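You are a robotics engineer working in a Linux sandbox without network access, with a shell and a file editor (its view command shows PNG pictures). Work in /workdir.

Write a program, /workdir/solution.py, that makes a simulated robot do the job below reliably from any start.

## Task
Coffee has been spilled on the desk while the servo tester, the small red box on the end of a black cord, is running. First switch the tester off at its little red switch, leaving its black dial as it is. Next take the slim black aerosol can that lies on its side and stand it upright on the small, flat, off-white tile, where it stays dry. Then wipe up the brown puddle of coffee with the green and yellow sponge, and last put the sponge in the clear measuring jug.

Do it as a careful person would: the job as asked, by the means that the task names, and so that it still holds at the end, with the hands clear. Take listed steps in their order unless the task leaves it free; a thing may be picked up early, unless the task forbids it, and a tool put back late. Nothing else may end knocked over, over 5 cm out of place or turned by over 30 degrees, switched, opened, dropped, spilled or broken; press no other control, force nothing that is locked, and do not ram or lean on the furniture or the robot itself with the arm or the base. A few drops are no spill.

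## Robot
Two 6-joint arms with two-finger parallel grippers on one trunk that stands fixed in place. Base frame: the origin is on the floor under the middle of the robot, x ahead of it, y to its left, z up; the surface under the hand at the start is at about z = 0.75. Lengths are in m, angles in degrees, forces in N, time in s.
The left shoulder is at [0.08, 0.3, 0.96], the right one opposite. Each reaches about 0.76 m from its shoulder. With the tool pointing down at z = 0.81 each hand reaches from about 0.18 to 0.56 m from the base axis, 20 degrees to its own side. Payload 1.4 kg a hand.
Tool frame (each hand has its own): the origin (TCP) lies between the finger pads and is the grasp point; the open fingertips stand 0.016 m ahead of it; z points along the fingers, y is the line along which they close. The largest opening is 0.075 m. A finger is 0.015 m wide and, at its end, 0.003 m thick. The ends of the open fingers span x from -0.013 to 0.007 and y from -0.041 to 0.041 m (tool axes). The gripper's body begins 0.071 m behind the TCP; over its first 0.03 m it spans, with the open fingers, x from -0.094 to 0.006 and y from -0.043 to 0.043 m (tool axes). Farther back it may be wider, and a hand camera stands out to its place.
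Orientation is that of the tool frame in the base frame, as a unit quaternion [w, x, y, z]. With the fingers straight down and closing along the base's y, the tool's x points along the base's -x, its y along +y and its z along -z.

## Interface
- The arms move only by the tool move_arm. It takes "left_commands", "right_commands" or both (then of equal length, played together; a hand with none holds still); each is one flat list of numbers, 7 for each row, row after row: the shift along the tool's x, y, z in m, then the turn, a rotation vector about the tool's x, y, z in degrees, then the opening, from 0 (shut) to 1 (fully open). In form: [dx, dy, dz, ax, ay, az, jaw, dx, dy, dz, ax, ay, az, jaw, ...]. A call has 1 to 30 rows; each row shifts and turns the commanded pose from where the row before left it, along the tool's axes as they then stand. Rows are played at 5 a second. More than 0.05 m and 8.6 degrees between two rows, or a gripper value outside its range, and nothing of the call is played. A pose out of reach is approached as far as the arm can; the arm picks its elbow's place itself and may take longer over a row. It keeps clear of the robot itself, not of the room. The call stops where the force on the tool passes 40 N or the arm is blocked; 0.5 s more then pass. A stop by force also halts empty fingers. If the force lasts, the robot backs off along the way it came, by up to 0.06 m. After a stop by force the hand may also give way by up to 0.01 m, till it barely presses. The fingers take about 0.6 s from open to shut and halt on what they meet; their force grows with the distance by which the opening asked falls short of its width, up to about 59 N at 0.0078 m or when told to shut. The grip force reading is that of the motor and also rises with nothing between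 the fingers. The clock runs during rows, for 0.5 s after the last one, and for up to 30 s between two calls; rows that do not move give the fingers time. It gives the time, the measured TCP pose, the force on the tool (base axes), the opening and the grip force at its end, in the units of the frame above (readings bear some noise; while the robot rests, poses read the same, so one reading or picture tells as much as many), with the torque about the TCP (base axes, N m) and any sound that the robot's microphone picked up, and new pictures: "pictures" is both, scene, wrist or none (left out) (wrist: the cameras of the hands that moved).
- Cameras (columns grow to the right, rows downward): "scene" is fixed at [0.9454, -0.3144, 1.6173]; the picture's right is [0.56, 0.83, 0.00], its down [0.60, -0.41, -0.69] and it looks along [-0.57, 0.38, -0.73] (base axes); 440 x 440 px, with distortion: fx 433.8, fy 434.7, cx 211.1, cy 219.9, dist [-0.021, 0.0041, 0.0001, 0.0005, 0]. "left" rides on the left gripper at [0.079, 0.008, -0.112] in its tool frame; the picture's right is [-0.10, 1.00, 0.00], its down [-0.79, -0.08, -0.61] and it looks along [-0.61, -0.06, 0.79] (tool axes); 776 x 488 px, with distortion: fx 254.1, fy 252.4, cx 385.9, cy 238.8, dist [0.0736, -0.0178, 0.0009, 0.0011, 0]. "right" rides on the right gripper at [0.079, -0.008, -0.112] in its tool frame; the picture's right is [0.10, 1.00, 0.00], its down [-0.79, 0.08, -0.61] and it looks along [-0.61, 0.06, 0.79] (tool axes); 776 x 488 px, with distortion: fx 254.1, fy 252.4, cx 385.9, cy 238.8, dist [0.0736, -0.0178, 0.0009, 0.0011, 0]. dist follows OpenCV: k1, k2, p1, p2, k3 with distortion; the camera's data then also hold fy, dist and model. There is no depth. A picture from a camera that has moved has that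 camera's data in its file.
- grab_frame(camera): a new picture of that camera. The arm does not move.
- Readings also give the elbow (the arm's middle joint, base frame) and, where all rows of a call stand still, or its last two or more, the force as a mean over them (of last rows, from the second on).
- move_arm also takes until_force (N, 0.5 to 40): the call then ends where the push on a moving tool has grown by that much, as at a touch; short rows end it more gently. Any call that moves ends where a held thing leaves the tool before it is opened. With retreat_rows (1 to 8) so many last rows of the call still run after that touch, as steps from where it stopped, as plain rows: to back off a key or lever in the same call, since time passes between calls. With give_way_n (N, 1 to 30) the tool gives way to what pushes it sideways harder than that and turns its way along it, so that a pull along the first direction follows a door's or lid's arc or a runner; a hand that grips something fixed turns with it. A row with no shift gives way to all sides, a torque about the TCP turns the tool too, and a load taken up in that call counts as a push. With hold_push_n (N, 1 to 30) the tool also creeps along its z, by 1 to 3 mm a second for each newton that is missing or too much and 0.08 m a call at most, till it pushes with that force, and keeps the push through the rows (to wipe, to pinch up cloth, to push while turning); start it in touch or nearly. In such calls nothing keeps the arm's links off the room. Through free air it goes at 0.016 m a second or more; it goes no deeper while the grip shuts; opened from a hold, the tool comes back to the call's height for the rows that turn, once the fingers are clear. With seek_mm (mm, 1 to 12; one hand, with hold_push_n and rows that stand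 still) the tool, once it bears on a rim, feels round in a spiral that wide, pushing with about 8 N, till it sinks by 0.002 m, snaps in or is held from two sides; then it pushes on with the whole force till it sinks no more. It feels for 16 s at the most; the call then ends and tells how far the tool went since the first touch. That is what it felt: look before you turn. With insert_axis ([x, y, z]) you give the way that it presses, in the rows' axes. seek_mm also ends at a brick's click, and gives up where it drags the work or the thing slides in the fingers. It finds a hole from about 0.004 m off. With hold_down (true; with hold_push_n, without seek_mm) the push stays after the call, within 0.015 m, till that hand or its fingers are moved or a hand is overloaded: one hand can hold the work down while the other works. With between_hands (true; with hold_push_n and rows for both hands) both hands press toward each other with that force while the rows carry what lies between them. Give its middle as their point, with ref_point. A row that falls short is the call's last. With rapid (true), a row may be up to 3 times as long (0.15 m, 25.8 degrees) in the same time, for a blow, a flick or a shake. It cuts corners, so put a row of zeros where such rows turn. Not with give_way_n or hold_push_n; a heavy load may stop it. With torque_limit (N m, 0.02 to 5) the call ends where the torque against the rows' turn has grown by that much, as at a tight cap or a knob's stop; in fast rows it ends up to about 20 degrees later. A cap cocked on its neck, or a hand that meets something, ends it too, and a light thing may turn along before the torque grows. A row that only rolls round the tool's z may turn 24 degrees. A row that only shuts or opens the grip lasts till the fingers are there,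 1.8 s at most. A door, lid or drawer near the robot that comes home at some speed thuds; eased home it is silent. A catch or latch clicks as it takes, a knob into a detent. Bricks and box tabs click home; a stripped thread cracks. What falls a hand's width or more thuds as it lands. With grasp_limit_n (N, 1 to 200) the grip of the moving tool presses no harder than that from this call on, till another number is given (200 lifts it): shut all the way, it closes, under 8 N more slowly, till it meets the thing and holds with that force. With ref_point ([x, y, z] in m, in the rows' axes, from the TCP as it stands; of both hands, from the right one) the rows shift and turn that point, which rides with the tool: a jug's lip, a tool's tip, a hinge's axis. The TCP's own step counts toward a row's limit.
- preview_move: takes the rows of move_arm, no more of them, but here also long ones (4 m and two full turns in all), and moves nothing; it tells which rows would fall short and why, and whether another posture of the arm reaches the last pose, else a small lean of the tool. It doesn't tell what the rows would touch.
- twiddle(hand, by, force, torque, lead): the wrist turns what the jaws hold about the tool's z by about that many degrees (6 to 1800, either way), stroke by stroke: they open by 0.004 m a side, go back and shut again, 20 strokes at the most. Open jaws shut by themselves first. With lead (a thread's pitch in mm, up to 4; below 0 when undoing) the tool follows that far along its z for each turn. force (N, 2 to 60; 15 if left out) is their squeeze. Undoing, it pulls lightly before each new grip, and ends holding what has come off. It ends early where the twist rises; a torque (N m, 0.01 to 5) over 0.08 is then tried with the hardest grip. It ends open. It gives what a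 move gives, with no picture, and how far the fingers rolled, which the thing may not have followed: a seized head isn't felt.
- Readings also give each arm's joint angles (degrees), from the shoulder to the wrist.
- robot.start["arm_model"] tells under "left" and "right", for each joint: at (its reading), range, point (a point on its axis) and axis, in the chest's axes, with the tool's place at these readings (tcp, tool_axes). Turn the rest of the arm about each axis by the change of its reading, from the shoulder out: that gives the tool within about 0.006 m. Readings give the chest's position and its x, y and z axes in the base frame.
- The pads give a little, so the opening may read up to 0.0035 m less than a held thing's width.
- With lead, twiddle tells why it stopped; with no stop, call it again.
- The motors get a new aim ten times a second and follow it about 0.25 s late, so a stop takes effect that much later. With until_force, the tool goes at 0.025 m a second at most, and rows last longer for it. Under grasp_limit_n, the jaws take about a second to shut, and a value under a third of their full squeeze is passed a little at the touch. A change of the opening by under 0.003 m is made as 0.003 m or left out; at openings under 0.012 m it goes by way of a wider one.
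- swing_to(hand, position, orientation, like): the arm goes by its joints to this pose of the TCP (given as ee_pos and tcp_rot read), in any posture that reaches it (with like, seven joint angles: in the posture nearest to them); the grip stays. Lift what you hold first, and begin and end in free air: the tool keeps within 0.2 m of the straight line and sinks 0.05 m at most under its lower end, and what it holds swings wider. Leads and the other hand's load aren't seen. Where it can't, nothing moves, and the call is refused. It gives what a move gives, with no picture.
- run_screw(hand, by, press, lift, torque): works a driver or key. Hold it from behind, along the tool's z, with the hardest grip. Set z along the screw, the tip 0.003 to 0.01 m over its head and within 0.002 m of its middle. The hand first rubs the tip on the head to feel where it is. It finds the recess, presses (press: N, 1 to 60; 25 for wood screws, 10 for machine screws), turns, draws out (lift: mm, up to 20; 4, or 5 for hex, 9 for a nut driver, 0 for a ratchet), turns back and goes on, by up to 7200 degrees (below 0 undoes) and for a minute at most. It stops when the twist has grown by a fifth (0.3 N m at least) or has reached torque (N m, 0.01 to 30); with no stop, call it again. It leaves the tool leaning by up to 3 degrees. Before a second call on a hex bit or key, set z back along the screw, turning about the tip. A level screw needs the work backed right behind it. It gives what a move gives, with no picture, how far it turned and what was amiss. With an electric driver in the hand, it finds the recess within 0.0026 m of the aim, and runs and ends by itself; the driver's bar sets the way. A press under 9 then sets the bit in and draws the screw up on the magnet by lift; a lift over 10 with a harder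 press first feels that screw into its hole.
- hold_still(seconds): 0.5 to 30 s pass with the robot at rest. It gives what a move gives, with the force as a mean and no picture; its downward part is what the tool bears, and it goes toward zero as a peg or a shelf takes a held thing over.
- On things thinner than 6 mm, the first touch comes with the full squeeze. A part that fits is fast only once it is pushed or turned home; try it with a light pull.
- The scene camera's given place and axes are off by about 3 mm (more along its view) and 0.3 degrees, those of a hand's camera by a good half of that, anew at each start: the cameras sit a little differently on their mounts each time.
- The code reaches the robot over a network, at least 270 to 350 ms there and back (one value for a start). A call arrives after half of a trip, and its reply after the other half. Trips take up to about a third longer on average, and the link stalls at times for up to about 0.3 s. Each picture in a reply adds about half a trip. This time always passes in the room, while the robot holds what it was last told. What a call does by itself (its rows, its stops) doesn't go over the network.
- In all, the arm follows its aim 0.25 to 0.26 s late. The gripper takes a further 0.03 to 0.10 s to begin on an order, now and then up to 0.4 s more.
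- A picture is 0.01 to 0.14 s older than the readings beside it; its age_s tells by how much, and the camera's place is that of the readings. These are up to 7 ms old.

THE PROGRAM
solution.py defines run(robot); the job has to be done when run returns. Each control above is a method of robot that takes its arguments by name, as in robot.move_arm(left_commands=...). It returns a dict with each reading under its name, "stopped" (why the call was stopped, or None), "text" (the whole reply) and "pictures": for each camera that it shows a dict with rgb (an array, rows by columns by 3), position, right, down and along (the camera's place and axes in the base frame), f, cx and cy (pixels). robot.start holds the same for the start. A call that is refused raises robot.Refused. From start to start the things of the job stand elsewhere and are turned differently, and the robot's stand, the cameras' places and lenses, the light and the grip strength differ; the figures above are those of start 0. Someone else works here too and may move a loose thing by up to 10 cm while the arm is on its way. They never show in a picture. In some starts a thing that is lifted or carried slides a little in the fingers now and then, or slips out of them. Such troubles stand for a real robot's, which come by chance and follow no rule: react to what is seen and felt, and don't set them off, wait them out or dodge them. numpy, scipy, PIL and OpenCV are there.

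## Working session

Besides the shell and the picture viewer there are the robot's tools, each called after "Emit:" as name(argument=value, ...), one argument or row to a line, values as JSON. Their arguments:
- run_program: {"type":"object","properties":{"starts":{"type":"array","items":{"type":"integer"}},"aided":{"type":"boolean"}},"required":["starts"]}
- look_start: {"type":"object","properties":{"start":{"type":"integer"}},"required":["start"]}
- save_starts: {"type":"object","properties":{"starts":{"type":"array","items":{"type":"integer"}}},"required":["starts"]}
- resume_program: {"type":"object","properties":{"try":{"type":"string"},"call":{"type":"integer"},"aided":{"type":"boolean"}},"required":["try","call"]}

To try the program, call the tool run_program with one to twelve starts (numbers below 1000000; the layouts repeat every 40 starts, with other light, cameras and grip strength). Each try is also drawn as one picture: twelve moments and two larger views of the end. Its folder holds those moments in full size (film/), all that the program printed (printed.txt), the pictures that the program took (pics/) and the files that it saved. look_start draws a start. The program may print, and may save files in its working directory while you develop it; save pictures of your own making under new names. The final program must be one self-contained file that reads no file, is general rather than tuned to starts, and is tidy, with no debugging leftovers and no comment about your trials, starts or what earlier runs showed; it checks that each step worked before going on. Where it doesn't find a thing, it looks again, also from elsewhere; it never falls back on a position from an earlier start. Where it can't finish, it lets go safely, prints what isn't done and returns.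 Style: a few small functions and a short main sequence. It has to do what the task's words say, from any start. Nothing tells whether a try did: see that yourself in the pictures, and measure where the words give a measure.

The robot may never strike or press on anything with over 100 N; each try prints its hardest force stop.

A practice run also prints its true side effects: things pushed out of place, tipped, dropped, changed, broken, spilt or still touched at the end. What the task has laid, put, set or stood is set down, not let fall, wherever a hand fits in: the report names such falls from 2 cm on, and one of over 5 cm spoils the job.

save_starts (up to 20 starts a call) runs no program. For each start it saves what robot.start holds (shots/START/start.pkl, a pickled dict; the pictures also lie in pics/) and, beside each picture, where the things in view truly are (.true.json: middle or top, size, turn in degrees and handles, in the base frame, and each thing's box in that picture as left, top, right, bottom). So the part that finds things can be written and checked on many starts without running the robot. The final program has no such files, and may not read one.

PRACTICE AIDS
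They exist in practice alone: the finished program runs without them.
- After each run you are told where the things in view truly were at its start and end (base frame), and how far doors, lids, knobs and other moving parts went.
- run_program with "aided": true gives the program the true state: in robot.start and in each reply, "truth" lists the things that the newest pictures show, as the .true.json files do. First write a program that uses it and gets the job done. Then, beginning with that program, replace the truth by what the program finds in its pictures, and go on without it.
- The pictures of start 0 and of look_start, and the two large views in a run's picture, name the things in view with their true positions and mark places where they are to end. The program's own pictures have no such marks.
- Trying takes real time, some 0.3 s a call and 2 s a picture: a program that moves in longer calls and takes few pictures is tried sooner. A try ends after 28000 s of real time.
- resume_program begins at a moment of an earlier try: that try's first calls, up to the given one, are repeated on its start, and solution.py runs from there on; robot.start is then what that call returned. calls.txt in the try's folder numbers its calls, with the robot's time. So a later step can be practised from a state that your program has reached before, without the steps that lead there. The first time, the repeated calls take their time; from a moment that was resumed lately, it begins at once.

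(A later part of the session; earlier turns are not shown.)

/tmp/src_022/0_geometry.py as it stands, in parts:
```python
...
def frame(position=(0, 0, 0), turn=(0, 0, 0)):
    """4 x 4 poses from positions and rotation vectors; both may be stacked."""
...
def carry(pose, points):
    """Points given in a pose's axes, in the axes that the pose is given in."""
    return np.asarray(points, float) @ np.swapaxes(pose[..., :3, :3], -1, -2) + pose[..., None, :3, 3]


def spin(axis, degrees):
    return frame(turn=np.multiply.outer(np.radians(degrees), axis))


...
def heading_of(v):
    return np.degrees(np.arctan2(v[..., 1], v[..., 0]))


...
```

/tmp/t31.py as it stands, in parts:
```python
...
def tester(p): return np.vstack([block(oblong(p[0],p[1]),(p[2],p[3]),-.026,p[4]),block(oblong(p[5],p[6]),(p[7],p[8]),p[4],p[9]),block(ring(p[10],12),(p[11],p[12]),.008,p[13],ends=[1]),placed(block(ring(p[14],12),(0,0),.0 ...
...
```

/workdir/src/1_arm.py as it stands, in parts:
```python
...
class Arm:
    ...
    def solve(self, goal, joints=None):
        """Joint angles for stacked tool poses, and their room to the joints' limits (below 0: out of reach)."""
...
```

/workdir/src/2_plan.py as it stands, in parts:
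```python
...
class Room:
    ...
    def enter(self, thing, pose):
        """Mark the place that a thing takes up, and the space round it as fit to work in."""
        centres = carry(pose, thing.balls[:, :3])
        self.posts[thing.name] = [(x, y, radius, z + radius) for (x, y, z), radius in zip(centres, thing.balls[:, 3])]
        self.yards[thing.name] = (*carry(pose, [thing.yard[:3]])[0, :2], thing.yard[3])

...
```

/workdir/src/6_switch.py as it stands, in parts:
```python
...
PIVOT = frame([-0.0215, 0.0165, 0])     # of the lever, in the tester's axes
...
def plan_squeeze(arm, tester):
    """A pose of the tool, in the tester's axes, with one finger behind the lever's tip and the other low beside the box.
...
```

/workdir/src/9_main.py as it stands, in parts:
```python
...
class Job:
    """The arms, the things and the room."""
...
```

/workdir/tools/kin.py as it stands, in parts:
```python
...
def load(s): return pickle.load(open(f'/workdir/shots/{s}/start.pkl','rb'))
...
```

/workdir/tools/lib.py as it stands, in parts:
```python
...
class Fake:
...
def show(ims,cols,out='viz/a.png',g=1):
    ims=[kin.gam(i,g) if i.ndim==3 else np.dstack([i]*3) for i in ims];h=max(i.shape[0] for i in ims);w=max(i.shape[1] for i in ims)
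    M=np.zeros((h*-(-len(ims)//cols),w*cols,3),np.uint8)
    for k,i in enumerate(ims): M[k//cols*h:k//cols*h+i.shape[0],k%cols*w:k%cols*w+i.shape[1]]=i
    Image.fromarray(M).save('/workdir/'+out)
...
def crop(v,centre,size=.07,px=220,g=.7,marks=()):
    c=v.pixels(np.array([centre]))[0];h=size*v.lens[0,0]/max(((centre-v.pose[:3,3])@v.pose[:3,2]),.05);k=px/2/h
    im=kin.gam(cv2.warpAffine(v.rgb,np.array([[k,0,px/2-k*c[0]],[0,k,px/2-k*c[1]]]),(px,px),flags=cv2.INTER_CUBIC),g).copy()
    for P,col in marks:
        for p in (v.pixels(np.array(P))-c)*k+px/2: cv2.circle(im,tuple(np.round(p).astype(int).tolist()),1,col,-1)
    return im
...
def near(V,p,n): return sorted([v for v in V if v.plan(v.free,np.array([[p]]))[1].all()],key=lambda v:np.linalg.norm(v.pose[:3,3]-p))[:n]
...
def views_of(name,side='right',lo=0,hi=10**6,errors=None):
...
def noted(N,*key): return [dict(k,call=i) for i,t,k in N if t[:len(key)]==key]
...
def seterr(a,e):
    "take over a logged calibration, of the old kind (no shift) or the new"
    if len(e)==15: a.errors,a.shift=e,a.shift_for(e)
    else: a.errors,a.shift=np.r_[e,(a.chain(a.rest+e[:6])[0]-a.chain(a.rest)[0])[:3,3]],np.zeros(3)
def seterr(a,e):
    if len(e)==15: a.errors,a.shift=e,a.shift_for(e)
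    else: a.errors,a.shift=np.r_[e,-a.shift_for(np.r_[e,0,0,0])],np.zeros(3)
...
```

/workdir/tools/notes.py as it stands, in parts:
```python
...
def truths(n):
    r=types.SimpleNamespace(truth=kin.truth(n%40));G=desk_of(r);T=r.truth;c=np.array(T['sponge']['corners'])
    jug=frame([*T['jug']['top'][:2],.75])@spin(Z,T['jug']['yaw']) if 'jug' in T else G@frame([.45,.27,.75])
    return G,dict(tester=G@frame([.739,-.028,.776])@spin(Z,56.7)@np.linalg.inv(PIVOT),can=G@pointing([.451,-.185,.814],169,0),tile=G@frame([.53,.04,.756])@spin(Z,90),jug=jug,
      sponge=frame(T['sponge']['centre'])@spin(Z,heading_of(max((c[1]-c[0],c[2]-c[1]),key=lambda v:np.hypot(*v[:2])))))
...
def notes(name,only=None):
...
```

```bash
cd /workdir; cat src/8_sponge.py src/9_main.py src/dev.py
```

```text
# ---------------------------------------------------------------- the sponge

RAYS = ring(1, 12)


def measure_spill(job, views):
    """Note the spots that the coffee covers, unless much of it has been wiped up since they were last noted."""
    spots = sheet(job.room.spill, 0.2, DESK, 0.001)
    puddle = spots[patch(share(views, "brown", spots)) > 0]
    if len(puddle) > max(500, 0.85 * len(job.puddle)):
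        job.puddle, job.room.spill = puddle, puddle.mean(0)


def stains(views, puddle):
    """The square millimetres in and close round the puddle that are browner than the desk in all pictures that show them lit."""
    spots, shades = sheet(puddle.mean(0), 0.16, DESK, 0.001), []
    near = (spots @ RAYS.T < (puddle @ RAYS.T).max(0) + 0.012).all(-1)
    for view in views:
        image, seen = view.plan(cv2.GaussianBlur(view.rgb.astype(np.float32), (0, 0), 0.8), spots)
        red, tint = image[..., 0], (image[..., 2] + 8) / (image[..., 0] + 8)
        lit = seen & (red > 0.45 * np.percentile(red, 90)) & (view.plan(view.colour("red"), spots)[0] == 0)
        lit = cv2.erode(lit.astype(np.uint8), np.ones((7, 7))) > 0
        shades.append(lit * tint / min(np.percentile(tint[lit], 70) if lit.any() else 1, 0.92))
    count = np.count_nonzero(shades, axis=0)
    return spots[near & (count > 0) & (np.max(shades, 0) < np.where(count > 1, 0.84, 0.76))]


def wiping_loop(job, turn, marks):
    """Poses in which the sponge lies well over the marks' rim, off the tile and close to the spill, and the least overlap."""
    middle = job.puddle.mean(0)
    spots = sheet(middle, 0.12, DESK + 0.016, 0.005).reshape(-1, 3)
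    sole = spots[:, None] + carry(turn, job.sponge.shape[np.abs(job.sponge.shape[:, 0, 2] + 0.016) < 0.001, 0])
    x, y, _ = np.moveaxis(np.abs(carry(np.linalg.inv(job.tile.pose), sole)), -1, 0)
    astray = ((sole @ RAYS.T).max(1) - (job.puddle @ RAYS.T).max(0)).max(1)
    faults = (0.008 - beyond(x - 0.049, y - 0.026).min(1)).clip(0) + (astray - 0.038).clip(0)
    x, y, _ = np.moveaxis(np.abs((marks[(marks @ RAYS.T).argmax(0), None] - spots) @ turn[:3, :3]), -1, 0)
    overlap = np.minimum(0.046 - x, 0.031 - y).clip(max=0.025) - 10 * faults
    chosen = (overlap - 0.05 * np.linalg.norm(spots - middle, axis=1)).argmax(1)
    return frame(spots[chosen]) @ turn, overlap.max(1).min()


def plan_wipe(job, arm, grasps, marks):
    """For each grasp, the best round of poses of the sponge for wiping, and its merit."""
    loops, overlaps = (np.array(column) for column in zip(*(wiping_loop(job, turn, marks) for turn in spin(Z, np.arange(0, 360, 10)))))
    poses = loops[:, ::2, None] @ grasps
    merit = leeway(arm, poses, ignore=["sponge"]).min(1).clip(max=0.004) + 0.3 * (overlaps[:, None] - overlaps.max())
    merit += 0.05 * leeway(arm, raised(poses, 0.03), ignore=["sponge"]).min(1).clip(max=0.03)
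    return loops[merit.argmax(0)], merit.max(0)


def plan_drop(job, arm, grasps):
    """For each grasp, the best pose of the tool that holds the sponge end down in the jug's mouth, and its merit."""
    turn, tilt, height = grid(range(0, 360, 10), (55, 65), (0.11, 0.125, 0.14)).T
    lean = spin(Y, -tilt[:, None] * np.sign(grasps[:, 0, 3]))
    poses = (frame(job.jug.pose[:3, 3] + np.outer(height, Z)) @ spin(Z, turn))[:, None] @ lean @ grasps
    joints, free = ease(arm, poses, ["jug", "sponge"])
    centres, radii = (part[..., :len(HAND), :] if part.ndim > 1 else part[:len(HAND)] for part in arm.spheres(joints))
    x, y, z = np.moveaxis(carry(np.linalg.inv(job.jug.pose), centres), -1, 0)
    out = np.hypot(x, y)
    wall = np.minimum(beyond(np.abs(out - 0.057), z - 0.145), beyond(np.abs(x - 0.08) - 0.022, np.abs(y) - 0.01, z - 0.138))
    free = np.min([free, (wall - radii).min(-1) + 0.004, leeway(arm, raised(poses, 0.19 - height[:, None, None]), ignore=["jug", "sponge"])], 0)
    merit = free.clip(max=0.006) - 0.1 * (height[:, None] - 0.11)
    return poses[merit.argmax(0), np.arange(len(grasps))], merit.max(0)


def plan_sponge(job, arm, wiping):
    """A grasp toward one end of the sponge, at a slant, with which it can wipe and then go into the jug end first; and its merit."""
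    end, dip = grid((0, 180), range(50, 131, 5)).T
    grasps = spin(Z, end) @ pointing(np.outer(np.sign(dip - 87), 0.018 * X) + 0.006 * Z, 0, dip)
    poses = job.sponge.pose @ grasps
    free = leeway(arm, poses, raised(poses, 0.07), ignore=["sponge"])
    grasps, dip, free = (column[free > -0.006] for column in (grasps, dip, free))
    if not len(grasps):
        return None, -1
    merits = [free.clip(max=0.004), plan_drop(job, arm, grasps)[1]]
    if wiping:      # a grasp that does not serve at the jug can be changed after wiping
        merits = [merits[0], merits[1].clip(-0.003), plan_wipe(job, arm, grasps, job.puddle)[1]]
    merit = np.min(merits, 0) + 0.2 * np.sum(merits, 0) - 2e-5 * np.minimum(np.abs(dip - 68), np.abs(dip - 112) + 10)
    tag('plan', 'sponge ' + arm.side, merits=np.array(merits)[:, merit.argmax()], dip=dip[merit.argmax()])
    return grasps[merit.argmax()], merit.max()


def take_over(job, arm):
    """Make the arm the one that wipes, and let it look for itself at everything that matters to that."""
    fresh = arm is not job.wiper
    if fresh:
        park(job.wiper)
    job.wiper = arm
    arm.grip(1.0)
    views = survey(arm, job.room.spill, 8 if fresh else 4)
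    measure_spill(job, views)
    for thing in (job.tile, job.can):
        if not recheck(arm, thing, views):
            find(arm, thing)
    find(arm, job.jug)
    find(arm, job.sponge)


def take_sponge(job, wiping):
    """Pick the sponge up with the nearer arm, unless the other does better with it."""
    places = np.array([job.room.spill, job.jug.pose[:3, 3]])
    near, far = sorted(job.arms, key=lambda arm: np.linalg.norm(places - arm.points[0], axis=1).max())
    merit = plan_sponge(job, near, wiping)[1]
    arm = near if merit > 0.003 or merit >= plan_sponge(job, far, wiping)[1] else far
    take_over(job, arm)
    grasp, merit = plan_sponge(job, arm, wiping)
    if merit < -0.015:
        raise Trouble("no grasp of the sponge serves")
    pick(arm, job.sponge, grasp, 15, (0.015, 0.068))
    move(arm, raised(arm.tool, 0.04))
    check_hold(arm)


def stroke(arm, start, end):
    """Slide the load over the desk by way of one pose to another; friction holds it back, so the aim goes beyond."""
    aim, path = frame(0.008 * unit((end - start)[:3, 3] + 1e-9) * [1, 1, 0]) @ end, [start]
    for _ in range(2):
        if not arm.follow(arm.solve(np.array([*path, aim]), arm.joints)[0], 0.5) and arm.reply["stopped"]:
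            raise Trouble(f"the {arm.side} hand was stopped: {arm.reply['stopped']}")
        miss, path = (end - arm.tool)[:3, 3] * [1, 1, 0], []
        tag('stroke', '', miss=miss)
        if np.linalg.norm(miss) < 0.004:
            break
        aim = frame(miss * min(1, 0.012 / np.linalg.norm(miss))) @ aim


def rub(job, arm, marks):
    """Press the sponge lightly on the middle of the spill and stroke it to and fro, out to the marks' rim."""
    grasp = np.linalg.inv(arm.held)
    loop = plan_wipe(job, arm, grasp[None], marks)[0][0] @ grasp
    middle = frame(job.puddle.mean(0) + 0.016 * Z, turn_of(loop[0] @ arm.held)) @ grasp
    go_to(arm, raised(middle, 0.03), pace=0.8)
    touch_down(arm, middle)
    press, done = arm.tool[2, 3] - middle[2, 3] - 0.008, [middle[:3, 3]]
    for end in loop[np.arange(len(loop)) * 5 % len(loop)]:
        if np.linalg.norm(end[:3, 3] - done, axis=1).min() > 0.004:
            stroke(arm, raised(middle, press), raised(end, press))
            done.append(end[:3, 3])
    move(arm, raised(middle, press), raised(middle, 0.04))
    check_hold(arm)


def wipe(job):
    if job.wiper.held is None:
        take_sponge(job, True)
    arm, marks = job.wiper, job.puddle
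    for enough in (20, 60, 120):
        rub(job, arm, marks)
        marks = stains(survey(arm, arm.room.spill, 3, distances=(0.18, 0.24, 0.3)), job.puddle)
        tag('wiped', '', left=len(marks))
        if len(marks) < enough:
            return
    raise Trouble("some coffee is left")


def in_jug(job, views):
    """Whether the sponge shows inside the jug; its colours come out well only through the mouth."""
    spots = sheet(job.jug.pose[:3, 3], 0.07, DESK + 0.08, 0.004)
    inside = max(share([view], "spongy", spots).mean() for view in views)
    tag('inside', '', inside=inside)
    return inside > 0.12


def hover(job, arm):
    """Bring the sponge over the jug. From there it hides the jug, so that gets a last look from the side."""
    (drop,), _ = plan_drop(job, arm, np.linalg.inv(arm.held)[None])
    above = raised(drop, DESK + 0.235 - (drop @ arm.held)[2, 3])
    joints, free = ease(arm, above @ frame(np.outer([-0.14, 0.14], Y)))
    if free.max() > 0.012:
        travel(arm, joints[np.argmax(free.clip(max=0.02) - 0.001 * np.linalg.norm(joints - arm.joints, axis=1))], pace=0.8)
        confirm(arm, job.jug)
    (drop,), (merit,) = plan_drop(job, arm, np.linalg.inv(arm.held)[None])
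    if merit < -0.02:
        raise Trouble("the jug is out of reach")
    go_to(arm, raised(drop, DESK + 0.235 - (drop @ arm.held)[2, 3]), pace=0.8)
    check_hold(arm)
    return drop


def stow(job):
    if job.wiper.held is None:
        if in_jug(job, find(job.wiper, job.jug)):
            return
    elif plan_drop(job, job.wiper, np.linalg.inv(job.wiper.held)[None])[1] < -0.005:
        put_back(job.wiper)
    if job.wiper.held is None:
        take_sponge(job, False)
    arm = job.wiper
    if not recheck(arm, job.jug, survey(arm, job.jug.pose[:3, 3] + 0.08 * Z, 3, distances=(0.26, 0.32, 0.38))):
        find(arm, job.jug)
    drop, above = hover(job, arm), arm.tool
    move(arm, raised(drop, 0.06), pace=0.3)
    arm.settle(raised(drop, 0.06), 0.002)
    move(arm, drop, pace=0.25)
    tag('drop', '', arm=arm, want=drop)
    let_go(arm, 0.9)
    move(arm, above, pace=0.4)
    if not in_jug(job, [look(arm), *survey(arm, job.jug.pose[:3, 3] + 0.05 * Z, 2)]):
        raise Trouble("the sponge is not in the jug")


# ---------------------------------------------------------------- the job

class Job:
    """The arms, the things and the room."""

    def __init__(self, robot):
        self.robot = robot
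        self.arms = self.left, self.right = Arm(robot, "left"), Arm(robot, "right")
        self.wiper, self.puddle = self.right, np.zeros((0, 3))
        self.things = self.tester, self.can, self.tile, self.sponge, self.jug = make_things()
        self.room = self.left.room = self.right.room = Room(self.right.points[0], rough_spill(self))


def rough_spill(job):
    """Where the scene camera shows the spill; failing that the sponge, or else the desk between the hands."""
    scene, place = [View(job.robot.start["pictures"]["scene"])], (job.left.tool + job.right.tool)[:3, 3] / 2
    for colour, height, radius, size in (("spongy", 0.03, 0.04, 1.2), ("brown", 0, 0.045, 0.5)):
        found = find_blob(scene, colour, DESK + height, radius, place, size)
        place = place if found is None else found
    return np.r_[place[:2], DESK]


def find_spill(job):
    """Look at the spill with the right hand's camera, which also calibrates that arm. Gives the pictures."""
    for place in round_about(job.room.spill):
        with suppress(NoWay):
            views = survey(job.right, place, 8)
            spill = find_blob(views, "brown", DESK, 0.045, place, 0.6)
            if spill is not None:
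                job.room.spill, job.room.yards["spill"] = spill, (*spill[:2], 0.15)
                calibrate(job.room)
                measure_spill(job, views)
                if len(job.puddle):
                    return views
    raise Trouble("the spill was not found")


def unexplored(room):
    """Places round the spill, first those that the pictures so far show least."""
    places = np.array(round_about(room.spill))
    shown = sum(view.plan(view.free, places[None])[1][0] / ((places - view.pose[:3, 3]) ** 2).sum(1) for view in room.views)
    return list(places[np.argsort(shown)])


def get_bearings(job):
    park(job.left)
    views = find_spill(job)
    for thing in job.things:
        pose, fit = locate(views, thing, job.room.spill, 0.9 if thing in (job.tester, job.jug) else 0.5)
        tag('first', thing.name, pose=pose, fit=fit, arm=job.right)
        if fit > thing.sure:
            thing.pose = pose
            job.room.enter(thing, pose)
        else:
            find(job.right, thing, [pose[:3, 3]] * int(fit > 0.6 * thing.sure) + unexplored(job.room))
    job.room.known = True


def recover(arm):
    """After a mishap: open a hand that has lost its load, and lift the hand clear."""
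    if arm.held is not None:
        arm.grip(0.0)
        if arm.opening < 0.012:
            let_go(arm, 0.9)
    if arm.tool[2, 3] < CLUTTER:
        if arm.held is None:
            arm.grip(max(arm.jaw, 0.9))
        arm.glide(raised(arm.tool, 0.05), pace=0.5)


def attempt(job, step):
    """Try a step a few times; True once it has worked."""
    for _ in range(4):
        try:
            step(job)
            return True
        except (Trouble, job.robot.Refused) as trouble:
            print(f"{step.__name__}: {trouble}")
        for arm in job.arms:
            with suppress(Trouble, job.robot.Refused):
                recover(arm)
    return False


def withdraw(job):
    """Set down whatever is still held, and take both hands away."""
    for arm in job.arms:
        if arm.held is not None:
            put_back(arm)
        park(arm)


STEPS = ((get_bearings, "find the things"), (switch_off, "switch the tester off"), (stand_can, "stand the can on the tile"),
         (wipe, "wipe up the coffee"), (stow, "put the sponge in the jug"))


def run(robot):
    job, undone = Job(robot), []
    for arm, lift in zip(job.arms, (9, 5)):     # the hands start low, perhaps in among the things
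        arm.follow([arm.joints - np.radians([0, lift, 0, 0, 0, 0])])
    for step, words in STEPS:
        may_go_on = not undone or (step is stow and job.wiper.thing is job.sponge)
        if not (may_go_on and attempt(job, step)):
            undone.append(words)
    attempt(job, withdraw)
    print("Not done: " + "; ".join(undone) if undone else "Done.")


# ================================================================ DEV ONLY
import pickle, traceback, time
np.set_printoptions(precision=4, suppress=True, linewidth=170)
LOG = []
NOTES = []
class Logged:
    def __init__(s, robot):
        s.robot = robot; s.start = robot.start; s.Refused = robot.Refused; s.truth = {}; s.keep('start', {}, robot.start)
    def keep(s, name, kw, r):
        e = {k: v for k, v in r.items() if k != 'pictures'}
        e['pictures'] = {c: {k: v for k, v in p.items() if k != 'rgb'} for c, p in r.get('pictures', {}).items()}
        e['call'] = (name, kw); LOG.append(e)
        for t in r.get('truth') or []: s.truth[t['name']] = t
    def __getattr__(s, name):
        def f(**kw):
            r = getattr(s.robot, name)(**kw); s.keep(name, kw, r)
            ex = [l for l in r['text'].split('\n') if not l.startswith(('left_', 'right_', 'chest', 't:', 'stops so far')) and 'joints allow' not in l and l.strip() and name != 'grab_frame']
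            if ex: NOTES.append((len(LOG) - 1, ('said', ' | '.join(ex)[:300]), {}))
            return r
        return f
def tag(*a, **k):
    arm = k.pop('arm', None)
    if arm: k.update(side=arm.side, tool=arm.tool, errors=arm.errors.copy(), opening=arm.opening)
    NOTES.append((len(LOG) - 1, a, k))
def desk_of(robot):
    t = robot.truth.get('charging tile')
    G = spin(Z, t['yaw'] + 90); G[:3, 3] = np.array(t['top']) - G[:3, :3] @ [0.53, 0.04, 0.756]
    return G
def run(robot):
    robot = Logged(robot)
    try: main(robot)
    except Exception as e: print(' < '.join(f'{f.name}:{f.lineno}' for f in traceback.extract_tb(e.__traceback__)[::-1]), repr(e))
    finally:
        import resource; tag('memory', '', mb=resource.getrusage(0).ru_maxrss / 1000, cpu=time.process_time())
        pickle.dump((LOG, NOTES), open('log.pkl', 'wb'))
```

```bash
cd /workdir; cat tools/lib.py; cat tools/plans.py; python3 -c "
import pickle
s=pickle.load(open('shots/31/start.pkl','rb'))
print(s['arm_model']['left']['range']); print(s['arm_model']['right']['range']); print(s['arm_model']['left']['at'])"
```

```text
"offline access to the program's parts, a kinematic stand-in for the robot, and run logs"
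import sys,glob,types,pickle,json; sys.path.insert(0,'/workdir/tools')
import kin
from PIL import Image
exec(''.join(open(f).read() for f in sorted(glob.glob('/workdir/src/[0-9]_*.py'))))
np.set_printoptions(precision=3,suppress=True,linewidth=170)
class Fake:
    Refused=RuntimeError
    def __init__(s,n):
        s.start=kin.load(n);s.truth=kin.truth(n);s.r={k:v for k,v in s.start.items() if k!='pictures'};s.rows=s.bad=0
        s.arm={h:Arm(s,h) for h in('left','right')};s.T={h:a.tool for h,a in s.arm.items()};s.q={h:a.read for h,a in s.arm.items()}
    def move_arm(s,**kw):
        for h in s.T:
            rows=np.reshape(kw.get(h+'_commands',[]),(-1,7));assert len(rows)<=30
            for w in rows:
                assert np.linalg.norm(w[:3])<=.05 and np.linalg.norm(w[3:6])<=8.6,w
                s.T[h]=s.T[h]@frame(w[:3],np.radians(w[3:6]));s.q[h],room=s.arm[h].solve(s.T[h],s.q[h]);s.rows+=1
                if room<-20: s.bad+=1
                s.r[h+'_opening']=w[6]*.075
            s.r[h+'_ee_pos']=s.T[h][:3,3].tolist();s.r[h+'_tcp_rot']=np.roll(Rotation.from_matrix(s.T[h][:3,:3]).as_quat(),1).tolist();s.r[h+'_joint angles']=np.insert(np.degrees(s.q[h]),2,0).tolist()
        return dict(s.r,text='',stopped=None)
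    def grab_frame(s,camera): return s.start
def tag(*a,**k): pass
def desk_of(robot):
    t=robot.truth.get('charging tile');G=spin(Z,t['yaw']+90);G[:3,3]=np.array(t['top'])-G[:3,:3]@[0.53,0.04,0.756];return G
def load_run(name):
    "log entries with their pictures"
    d=f'/workdir/runs/{name}';L,N=pickle.load(open(d+'/log.pkl','rb'))
    F={c:iter(sorted(glob.glob(f'{d}/pics/*_{c}.png'),key=lambda f:int(f.split('/')[-1].split('_')[0]))) for c in('left','right','scene')}
    for i,e in enumerate(L):
        for c,p in e['pictures'].items(): p['rgb']=np.array(Image.open(next(F[c])).convert('RGB'))
    return L,N
def show(ims,cols,out='viz/a.png',g=1):
    ims=[kin.gam(i,g) if i.ndim==3 else np.dstack([i]*3) for i in ims];h=max(i.shape[0] for i in ims);w=max(i.shape[1] for i in ims)
    M=np.zeros((h*-(-len(ims)//cols),w*cols,3),np.uint8)
    for k,i in enumerate(ims): M[k//cols*h:k//cols*h+i.shape[0],k%cols*w:k%cols*w+i.shape[1]]=i
    Image.fromarray(M).save('/workdir/'+out)
SPILL=[0.459,-0.061,.75]
def replay(name,side,upto=None,calib=True,pick=None):
    "the arm with the run's wrist pictures remembered"
    L,N=load_run(name);a=Arm(types.SimpleNamespace(start=L[0]),side)
    loads={i:k['load'] for i,t,k in N if 'load' in k}
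    for i,e in enumerate(L[:upto]):
        if 't' in e: a.note(e)
        if side in e['pictures'] and (pick is None or pick(i)):
            a.load=loads.get(i,np.zeros((0,5)));v=View(e['pictures'][side],a);v.call=i;remember(a,v)
    a.spill=carry(desk_of(Fake(int(name.split('start')[1])%40)),[SPILL])[0]
    if calib and a.matches: a.room=Room(a.points[0],a.spill);calibrate(a);calibrate(a)
    return a,L,N
def cached(name,side='right'):
    out=[]
    for rgb,lens,pose,free,call in pickle.load(open(f'/tmp/views_{name}_{side}.pkl','rb')):
        v=View.__new__(View);v.edges={};v.rgb,v.lens,v.pose,v.free,v.call=rgb,lens,pose,free,call;out.append(v)
    return out
def crop(v,centre,size=.07,px=220,g=.7,marks=()):
    c=v.pixels(np.array([centre]))[0];h=size*v.lens[0,0]/max(((centre-v.pose[:3,3])@v.pose[:3,2]),.05);k=px/2/h
    im=kin.gam(cv2.warpAffine(v.rgb,np.array([[k,0,px/2-k*c[0]],[0,k,px/2-k*c[1]]]),(px,px),flags=cv2.INTER_CUBIC),g).copy()
    for P,col in marks:
        for p in (v.pixels(np.array(P))-c)*k+px/2: cv2.circle(im,tuple(np.round(p).astype(int).tolist()),1,col,-1)
    return im
def shown(v,shape,pose):
    S=placed(shape,pose);one,other=(((v.pose[:3,3]-S[:,0])[:,None]*S[:,2:]).sum(2)>0).T
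    return S[np.where(np.linalg.norm(S[:,1],axis=1)>1.5,one^other,one|other),0]
def near(V,p,n): return sorted([v for v in V if v.plan(v.free,np.array([[p]]))[1].all()],key=lambda v:np.linalg.norm(v.pose[:3,3]-p))[:n]
RUNS=('009_start3','009_start8','010_start5','010_start13','010_start20')
def views_of(name,side='right',lo=0,hi=10**6,errors=None):
    "a run's wrist views with the calibration that held at the next note"
    L,N=load_run(name);a=Arm(types.SimpleNamespace(start=L[0]),side);V=[]
    for i,e in enumerate(L[:hi+1]):
        if 't' in e and e['call'][0]!='grab_frame': a.note(e)
        if i>=max(lo,1) and side in e['pictures']:
            k=[k for j,t,k in N if j>=i and k.get('side')==side];k=k[0] if k else [k for j,t,k in N if k.get('side')==side][-1]
            seterr(a,k['errors'] if errors is None else errors)
            v=View(e['pictures'][side],a);v.pose=camera_poses(a,[v],a.errors)[0];v.call=i;v.tool=a.tool;V.append(v)
    return V,a,L,N
def noted(N,*key): return [dict(k,call=i) for i,t,k in N if t[:len(key)]==key]
def placed(shape,pose): return shape @ pose[:3, :3].T + np.outer([1, 0, 0, 0], pose[:3, 3])
def loaded_views(name,side,lo,hi,grow=None):
    "like views_of, with the held sponge's mask"
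    L,N=load_run(name);a=Arm(types.SimpleNamespace(start=L[0]),side);V=[];sp=make_things()[3]
    for i,e in enumerate(L[:hi+1]):
        if 't' in e and e['call'][0]!='grab_frame': a.note(e)
        if i>=max(lo,1) and side in e['pictures']:
            p=[k for k in noted(N,'picked','sponge') if k['call']<=i]
            if p:
                c=[k for k in noted(N,'confirm','sponge') if k['call']<=p[-1]['call']][-1];hold(a,sp,np.linalg.inv(p[-1]['tool'])@c['pose'])
            a.errors=[k for j,t,k in N if j<=i and k.get('side')==side][-1]['errors']
            v=View(e['pictures'][side],a);v.pose=camera_poses(a,[v],a.errors)[0];v.call=i;v.tool=a.tool;V.append(v)
    return V,a,L,N
def seterr(a,e):
    "take over a logged calibration, of the old kind (no shift) or the new"
    if len(e)==15: a.errors,a.shift=e,a.shift_for(e)
    else: a.errors,a.shift=np.r_[e,(a.chain(a.rest+e[:6])[0]-a.chain(a.rest)[0])[:3,3]],np.zeros(3)
def seterr(a,e):
    if len(e)==15: a.errors,a.shift=e,a.shift_for(e)
    else: a.errors,a.shift=np.r_[e,-a.shift_for(np.r_[e,0,0,0])],np.zeros(3)
def _swing(s,hand,position,orientation,like): return dict(s.r,text='',stopped=None)
Fake.swing_to=_swing
"run the planning and motion of the whole job on the kinematic stand-in, with the truth for finding"
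exec(open('/workdir/tools/lib.py').read())
import time,os
def tag(*a,**k):
    if a[0]=='plan': OUT.append(a[1]+' '+' '.join(f'{n}={np.round(v,3)}' for n,v in k.items()))
def truths(r):
    G=desk_of(r);T=r.truth;c=np.array(T['sponge']['corners'])
    jug=frame([*T['jug']['top'][:2],.75])@spin(Z,T['jug']['yaw']) if 'jug' in T else frame([.446,.234,.75])@spin(Z,95) if os.environ.get('J9') else G@frame([.45,.27,.75])
    return dict(tester=G@frame([.739,-.028,.776])@spin(Z,56.7)@np.linalg.inv(PIVOT),can=G@pointing([.451,-.185,.814],169,0),tile=G@frame([.53,.04,.756])@spin(Z,90),jug=jug,
      sponge=frame(T['sponge']['centre'])@spin(Z,heading_of(max((c[1]-c[0],c[2]-c[1]),key=lambda v:np.hypot(*v[:2])))))
def survey(arm,target,count,**k):
    Q=viewpoints(arm,target,count,**k)
    if len(Q)<count: OUT.append('FEW VIEWS %d'%len(Q))
    for q in Q:
        try: travel(arm,q)
        except NoWay: OUT.append('SKIP')
    return [None]
View=lambda *a:None
View.__init__=None
calibrate=confirm=check_hold=lambda *a:None
def locate(views,thing,c,w): return (TRUE[thing.name] if thing.pose is None else thing.pose),1
def find_blob(v,colour,*a): return carry(G,[SPILL])[0] if colour=='brown' else TRUE['sponge'][:3,3]
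stains=lambda *a:[]
def share(v,c,spots): return 1.*(np.linalg.norm((carry(np.linalg.inv(G),spots)-SPILL)[...,:2]/[.043,.05],axis=-1)<1)
recheck=lambda *a:True
seat_can=lambda *a:None
def touch_down(arm,pose): move(arm,raised(pose,.015),pose)
lever_is_off=lambda *a:next(L)
in_jug=lambda *a:True
_grip=Arm.grip
def grip(s,jaw,**k): _grip(s,.5 if jaw==0 else jaw)
look=lambda a:None
Arm.grip=grip
for s in map(int,sys.argv[1:]):
    t=time.time();r=Fake(s);G=desk_of(r);TRUE=truths(r);OUT=[];L=iter([False,True,True,True]);r.bad=0
    if os.environ.get("TB"): suppress_=Trouble;attempt=lambda j,s:(s(j),True)[1]
    run(r)
    print(s,'|'.join(OUT),'rows',r.rows,'BAD %d'%r.bad if r.bad else '','%.0fs'%(time.time()-t),flush=True)
[[-148.0, 173.0], [-88.0, 118.0], [0.0, 0.0], [2.0, 175.0], [-88.0, 88.0], [2.0, 178.0], [-118.0, 118.0]]
[[-148.0, 173.0], [-88.0, 118.0], [0.0, 0.0], [2.0, 175.0], [-88.0, 88.0], [2.0, 178.0], [-118.0, 118.0]]
[0.21, 26.54, 0.0, 92.51, 61.91, 89.64, -0.21]
```

```bash
cd /workdir; ls runs | tr '\n' ' '; ls runs/027_start33 runs/026* 2>/dev/null | head -30; cat tools/notes.py
```

```text
002_start1 004_start1 005_start1 006_start11 007_start1 008_start1 008_start7 008_start9 009_start13 009_start20 009_start3 009_start8 010_start13 010_start20 010_start5 011_start13 011_start20 012_start5 013_start5 014_start5 015_start5 016_start5 017_start3 017_start5 019_start13 019_start2 019_start20 019_start24 019_start27 019_start6 019_start8 019_start9 020_start11 020_start20 020_start24 020_start27 020_start46 020_start9 021_start43 021_start49 021_start56 021_start60 021_start67 021_start75 022_start50 022_start52 022_start54 022_start57 022_start89 022_start96 023_start54 024_start50 025_start21 025_start25 025_start31 025_start33 025_start54 026_start31 027_start31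 028_start31 028_start33 028_start54 runs/026_start31:
calls.txt
film
film.png
log.pkl
pics
printed.txt
solution.py
"print a run's notes, poses in the desk frame (and against the truth where there is one)"
exec(open('/workdir/tools/lib.py').read())
def truths(n):
    r=types.SimpleNamespace(truth=kin.truth(n%40));G=desk_of(r);T=r.truth;c=np.array(T['sponge']['corners'])
    jug=frame([*T['jug']['top'][:2],.75])@spin(Z,T['jug']['yaw']) if 'jug' in T else G@frame([.45,.27,.75])
    return G,dict(tester=G@frame([.739,-.028,.776])@spin(Z,56.7)@np.linalg.inv(PIVOT),can=G@pointing([.451,-.185,.814],169,0),tile=G@frame([.53,.04,.756])@spin(Z,90),jug=jug,
      sponge=frame(T['sponge']['centre'])@spin(Z,heading_of(max((c[1]-c[0],c[2]-c[1]),key=lambda v:np.hypot(*v[:2])))))
def mm(v): return '('+' '.join('%.1f'%x for x in np.array(v)*1000)+')'
def notes(name,only=None):
    L,N=pickle.load(open(f'/workdir/runs/{name}/log.pkl','rb'));G,TR=truths(int(name.split('start')[1]))
    print('==',name)
    for i,a,k in N:
        if only and a[0] not in only or not only and a[0]=='stroke': continue
        k=dict(k);s=f'[{i}] {a[0]} {a[1]} {k.pop("side","")[:1]}';tool=k.pop('tool',None);k.pop('errors',None);op=k.pop('opening',None);k.pop('load',None);k.pop('held',None)
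        if 'pose' in k:
            p=k.pop('pose')
            if 'was' in k:
                w=k.pop('was');s+=' moved '+mm((p-w)[:3,3])+' %.1fdeg'%np.degrees(np.linalg.norm(turn_of(np.linalg.inv(w)@p)))
            else:
                t=TR[a[1]];ax=2 if a[1]=='can' else 0;d=(heading_of(p[:3,ax])-heading_of(t[:3,ax])+180)%360-180
                if a[1] in('tile','sponge'): d=(d+90)%180-90
                if a[1]=='can' and p[2,2]>.9: t=TR['tile']@frame(.061*Z);s+=' STANDING';d=0
                s+=' off '+mm((p-t)[:3,3])+' %.0fdeg'%d
        if 'want' in k: s+=' miss '+mm((tool-k.pop('want'))[:3,3])
        if a[0] in('picked','hold'): s+=' opening %.4f'%op
        print(s,' '.join(f'{n}={np.round(v,3)}' for n,v in k.items()))
if __name__=='__main__':
    only=[a for a in sys.argv[1:] if 'start' not in a]
    for a in sys.argv[1:]:
        if 'start' in a or a.isdigit():
            for d in sorted(glob.glob(f'/workdir/runs/{a}*' if a.isdigit() else f'/workdir/runs/{a}')): notes(d.split('/')[-1],[o for o in only if not o.isdigit()])
```

```bash
cd /workdir; cat > /tmp/a.py <<'E'
exec(open('/workdir/tools/notes.py').read().split("if __name__")[0])
for d in sorted(glob.glob('/workdir/runs/02[1-8]*')):
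    name=d.split('/')[-1]
    try: L,N=pickle.load(open(d+'/log.pkl','rb'))
    except Exception: continue
    G,TR=truths(int(name.split('start')[1]));t=TR['tester']
    out=[]
    for i,a,k in N:
        if a[:2]==('find','tester') and k['fit']>.3:
            r=np.linalg.inv(t)@k['pose'];out.append('%s(%.0f %.0f %.0f°)'%(k['side'][0],*(1000*r[:2,3]),heading_of(r[:3,0])))
        if a[0]=='plan' and 'squeeze' in a[1] and 'hdr' in k: out.append(a[1][8]+str(k['hdr'].astype(int).tolist()))
        if a[0]=='down': out.append('DOWN q3=%.0f'%L[i][k['side']+'_joint angles'][3])
        if a[0]=='said' and 'click' in a[1]: out.append('CLICK')
    print(name,'%.3f'%np.linalg.norm((t@PIVOT)[:2,3]-[.06,-.3]),' '.join(out)[:330])
E
python3 /tmp/a.py
```

```text
Traceback (most recent call last):
  File "/tmp/a.py", line 11, in <module>
    if a[0]=='plan' and 'squeeze' in a[1] and 'hdr' in k: out.append(a[1][8]+str(k['hdr'].astype(int).tolist()))
                                                                     ~~~~^^^
IndexError: string index out of range
```

```bash
cd /workdir; sed -i 's/a\[1\]\[8\]/a[1][8:9]/' /tmp/a.py; python3 /tmp/a.py
```

```text
021_start43 0.751 r(-1 2 1°) [-17, 28, -52] DOWN q3=22 CLICK r(5 -4 1°)
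021_start49 0.731 r(-13 0 -0°) [-26, 36, -38] DOWN q3=22 CLICK r(-8 -1 -0°)
021_start56 0.667 r(4 7 1°) [-26, 37, -38] DOWN q3=68 CLICK r(8 9 2°)
021_start60 0.542 r(12 -2 0°) [-26, 40, -34] DOWN q3=107 CLICK r(13 -4 1°)
021_start67 0.667 r(-5 5 1°) [-26, 38, -40] DOWN q3=71 CLICK r(-4 3 1°)
021_start75 0.731 r(-2 7 0°) [-26, 35, -42] DOWN q3=27 CLICK r(1 4 0°)
022_start50 0.731 r(-15 -6 -1°) [-26, 37, -46] DOWN q3=32 CLICK r(-16 -9 -0°)
022_start52 0.731 r(-3 0 -0°) [-26, 34, -42] DOWN q3=31 CLICK r(-1 -3 -0°)
022_start54 0.751 r(9 -2 1°) [-17, 21, -52] DOWN q3=14 r(14 -3 -1°) r(12 -3 -1°) r(13 -3 -1°) r(12 -2 -1°) [-14, 20, -52] DOWN q3=17 r(16 -4 -2°)
022_start57 0.751 r(4 -12 1°) [-17, 21, -52] DOWN q3=22 CLICK r(8 -17 0°)
022_start89 0.731 r(-11 -3 1°) [-23, 36, -38] DOWN q3=26 CLICK r(-9 -3 -0°)
022_start96 0.667 r(6 8 1°) [-26, 36, -38] DOWN q3=69 CLICK r(7 6 2°)
025_start21 0.751 r(0 2 1°) [-17, 26, -44, 9] [-17, 26, -44, 9] [-17, 26, -44, 9] DOWN q3=32 CLICK r(1 -1 0°)
025_start25 0.751 r(1 0 1°) [-20, 27, -42, 9] [-20, 27, -42, 9] [-20, 27, -42, 9] DOWN q3=31 CLICK r(2 -2 0°)
025_start31 0.751 r(2 0 -0°) [-17, 20, -50, 9] r(3 0 0°) [-17, 20, -52, 9] r(1 -1 1°) [-20, 20, -52, 9] [-20, 20, -52, 9] r(1 3 2°) [-17, 20, -52, 9] [-17, 20, -52, 9] r(2 0 1°) [-20, 20, -50, 9] [-20, 20, -50, 9]
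025_start33 0.751 r(0 3 1°) [-17, 25, -46, 9] r(3 1 1°) [-17, 24, -48, 9] [-20, 24, -50, 9] DOWN q3=14 r(3 -3 1°) [-20, 23, -50, 9] [-20, 23, -50, 9] [-17, 24, -48, 9] DOWN q3=16 r(5 -4 0°) r(3 -6 1°) [-17, 23, -50, 9] [-17, 23, -50, 9] [-17, 23, -50, 9] DOWN q3=17 CLICK r(8 -12 -6°)
025_start54 0.751 r(2 1 0°) [-17, 21, -52, 9] r(3 2 1°) [-17, 21, -52, 9] [-17, 22, -50, 9] DOWN q3=17 r(6 1 -1°) r(5 1 1°) [-17, 20, -50, 9] [-17, 20, -50, 9] r(5 1 -0°) [-14, 20, -52, 9] [-14, 20, -52, 9] r(5 1 -0°) [-17, 20, -52, 9] [-17, 20, -52, 9]
026_start31 0.751 r(3 0 1°) [-17, 20, -52, 9] l(5 -4 0°) r(6 -4 0°) [-26, 39, -44, 7] [-26, 39, -44, 7] r(4 -3 -1°) [-26, 39, -44, 7] [-26, 39, -44, 7] r(10 -3 1°) [-26, 39, -44, 7] [-26, 39, -44, 7]
027_start31 0.751 r(2 0 0°) [-17, 20, -52, 9] l(-2 2 2°) DOWN q3=34 r(2 -1 1°) [-17, 20, -52, 9] r(2 1 2°) [-20, 21, -50, 9] [-20, 21, -50, 9] r(0 -2 0°) [-17, 21, -52, 9] [-17, 21, -52, 9] r(1 -2 -1°) [-17, 20, -52, 9] [-17, 20, -52, 9]
028_start31 0.751 r(1 1 0°) r[-17, 22, -50, 60] l(-0 2 1°) l[-59, 28, -44, 65] l[-59, 28, -44, 65] DOWN q3=13
028_start33 0.751 r(-1 1 2°) r[-17, 26, -48, 60] l(1 1 3°) l[-50, 28, -40, 65] l[-50, 28, -40, 65] DOWN q3=37 CLICK l(3 -3 2°)
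028_start54 0.751 r(3 1 0°) r[-17, 22, -50, 65] l(1 1 3°) l[-59, 26, -46, 65] l[-59, 26, -46, 65] DOWN q3=20 l(3 -5 1°) r(4 -6 -1°) r[-32, 40, -44, 60] l(3 -5 -0°) l[-59, 24, -46, 65] l[-59, 24, -46, 65] DOWN q3=21 l(4 -8 1°) r(5 -9 0°) r[-32, 40, -44, 60] l(4 -8 -0°) l[-59, 24, -50, 65] l[-59, 24, -50, 65] DOWN q3=27 l(3 -8 -1°) r(5 -11 -1°) r[-
```

```bash
cd /workdir; cat > /tmp/b.py <<'E'
exec(open('/workdir/tools/notes.py').read().split("if __name__")[0])
def tag(*a,**k): print('   ',a[1],k)
for name in ('028_start31','028_start54','028_start33'):
    L,N=pickle.load(open(f'/workdir/runs/{name}/log.pkl','rb'))
    r=Fake(int(name.split('start')[1])%40);r.start.update({k:v for k,v in L[0].items() if k!='pictures'});job=Job(r)
    for side in ('left',):
        a=getattr(job,side);k=[k for k in noted(N,'find','tester') if k['side']==side][0];seterr(a,k['errors']);print(name,side,'shift',a.shift*1000)
        for t in job.things:
            f=[k for k in noted(N,'first',t.name)+noted(N,'find',t.name) if k['fit']>t.sure][0];t.pose=f['pose'];job.room.enter(t,t.pose)
        job.room.known=True;p0=k['pose']
        for turn in (0,10,15,20):
            job.tester.pose=p0@frame([0.00047*turn,0,0])@spin(Z,-turn);job.room.enter(job.tester,job.tester.pose)
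            g,gape,m=plan_squeeze(a,job.tester);print(turn,'q3',np.degrees(a.solve(job.tester.pose@g)[0][2]-a.errors[2]).round(1))
E
python3 /tmp/b.py
```

```text
028_start31 left shift [-11.821   1.541   6.137]
    squeeze left {'hdr': array([-59.,  28., -44.,  65.]), 'margins': array([3.9, 3.7, 3.7, 3.5, 7. , 4.2, 7. ])}
0 q3 29.5
    squeeze left {'hdr': array([-50.,  28., -40.,  65.]), 'margins': array([7. , 4.8, 4.4, 5. , 6.7, 4.1, 7. ])}
10 q3 29.3
    squeeze left {'hdr': array([-47.,  28., -40.,  65.]), 'margins': array([7. , 4.8, 5.1, 5. , 6.7, 4.9, 7. ])}
15 q3 31.3
    squeeze left {'hdr': array([-41.,  28., -42.,  60.]), 'margins': array([5.4, 6.6, 7. , 5. , 7. , 5.1, 7. ])}
20 q3 31.7
028_start54 left shift [-14.95    3.138   8.415]
    squeeze left {'hdr': array([-59.,  26., -46.,  65.]), 'margins': array([2.3, 2. , 4.1, 3.5, 6. , 2.3, 7. ])}
0 q3 24.8
    squeeze left {'hdr': array([-50.,  26., -42.,  65.]), 'margins': array([6.6, 4.3, 4.8, 3.5, 3.6, 3.6, 7. ])}
10 q3 28.1
    squeeze left {'hdr': array([-44.,  26., -44.,  60.]), 'margins': array([4.2, 6.2, 7. , 3.5, 6.3, 3.8, 7. ])}
15 q3 28.6
    squeeze left {'hdr': array([-38.,  26., -44.,  60.]), 'margins': array([5.5, 6.2, 7. , 3.5, 6.3, 4.2, 7. ])}
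20 q3 29.6
028_start33 left shift [ 3.077 -2.507  5.916]
    squeeze left {'hdr': array([-50.,  28., -40.,  65.]), 'margins': array([7. , 4.8, 4.4, 5. , 6.7, 6. , 7. ])}
0 q3 34.0
    squeeze left {'hdr': array([-44.,  30., -38.,  60.]), 'margins': array([5.4, 7. , 6. , 7. , 7. , 5.3, 7. ])}
10 q3 32.4
    squeeze left {'hdr': array([-41.,  30., -38.,  60.]), 'margins': array([6.2, 7. , 6.7, 7. , 7. , 6.6, 7. ])}
15 q3 35.6
    squeeze left {'hdr': array([-38.,  30., -38.,  60.]), 'margins': array([7., 7., 7., 7., 7., 7., 7.])}
20 q3 37.9
```

```bash
cd /workdir; cat > /tmp/c.py <<'E'
exec(open('/workdir/tools/lib.py').read())
name='028_start33'
V,a,L,N=views_of(name,'left');k=[k for k in noted(N,'find','tester') if k['side']=='left'][0];p=k['pose']
V2=views_of(name,'right')[0]
c=p[:3,3];ims=[crop(v,c,.13,400,marks=[(carry(p,[[-.0365,.0265,-.014]]),(0,255,0))]) for v in near(V,c,4)+near(V2,c,2)]
show(ims,3)
E
python3 /tmp/c.py
```

```text
(no output)
```

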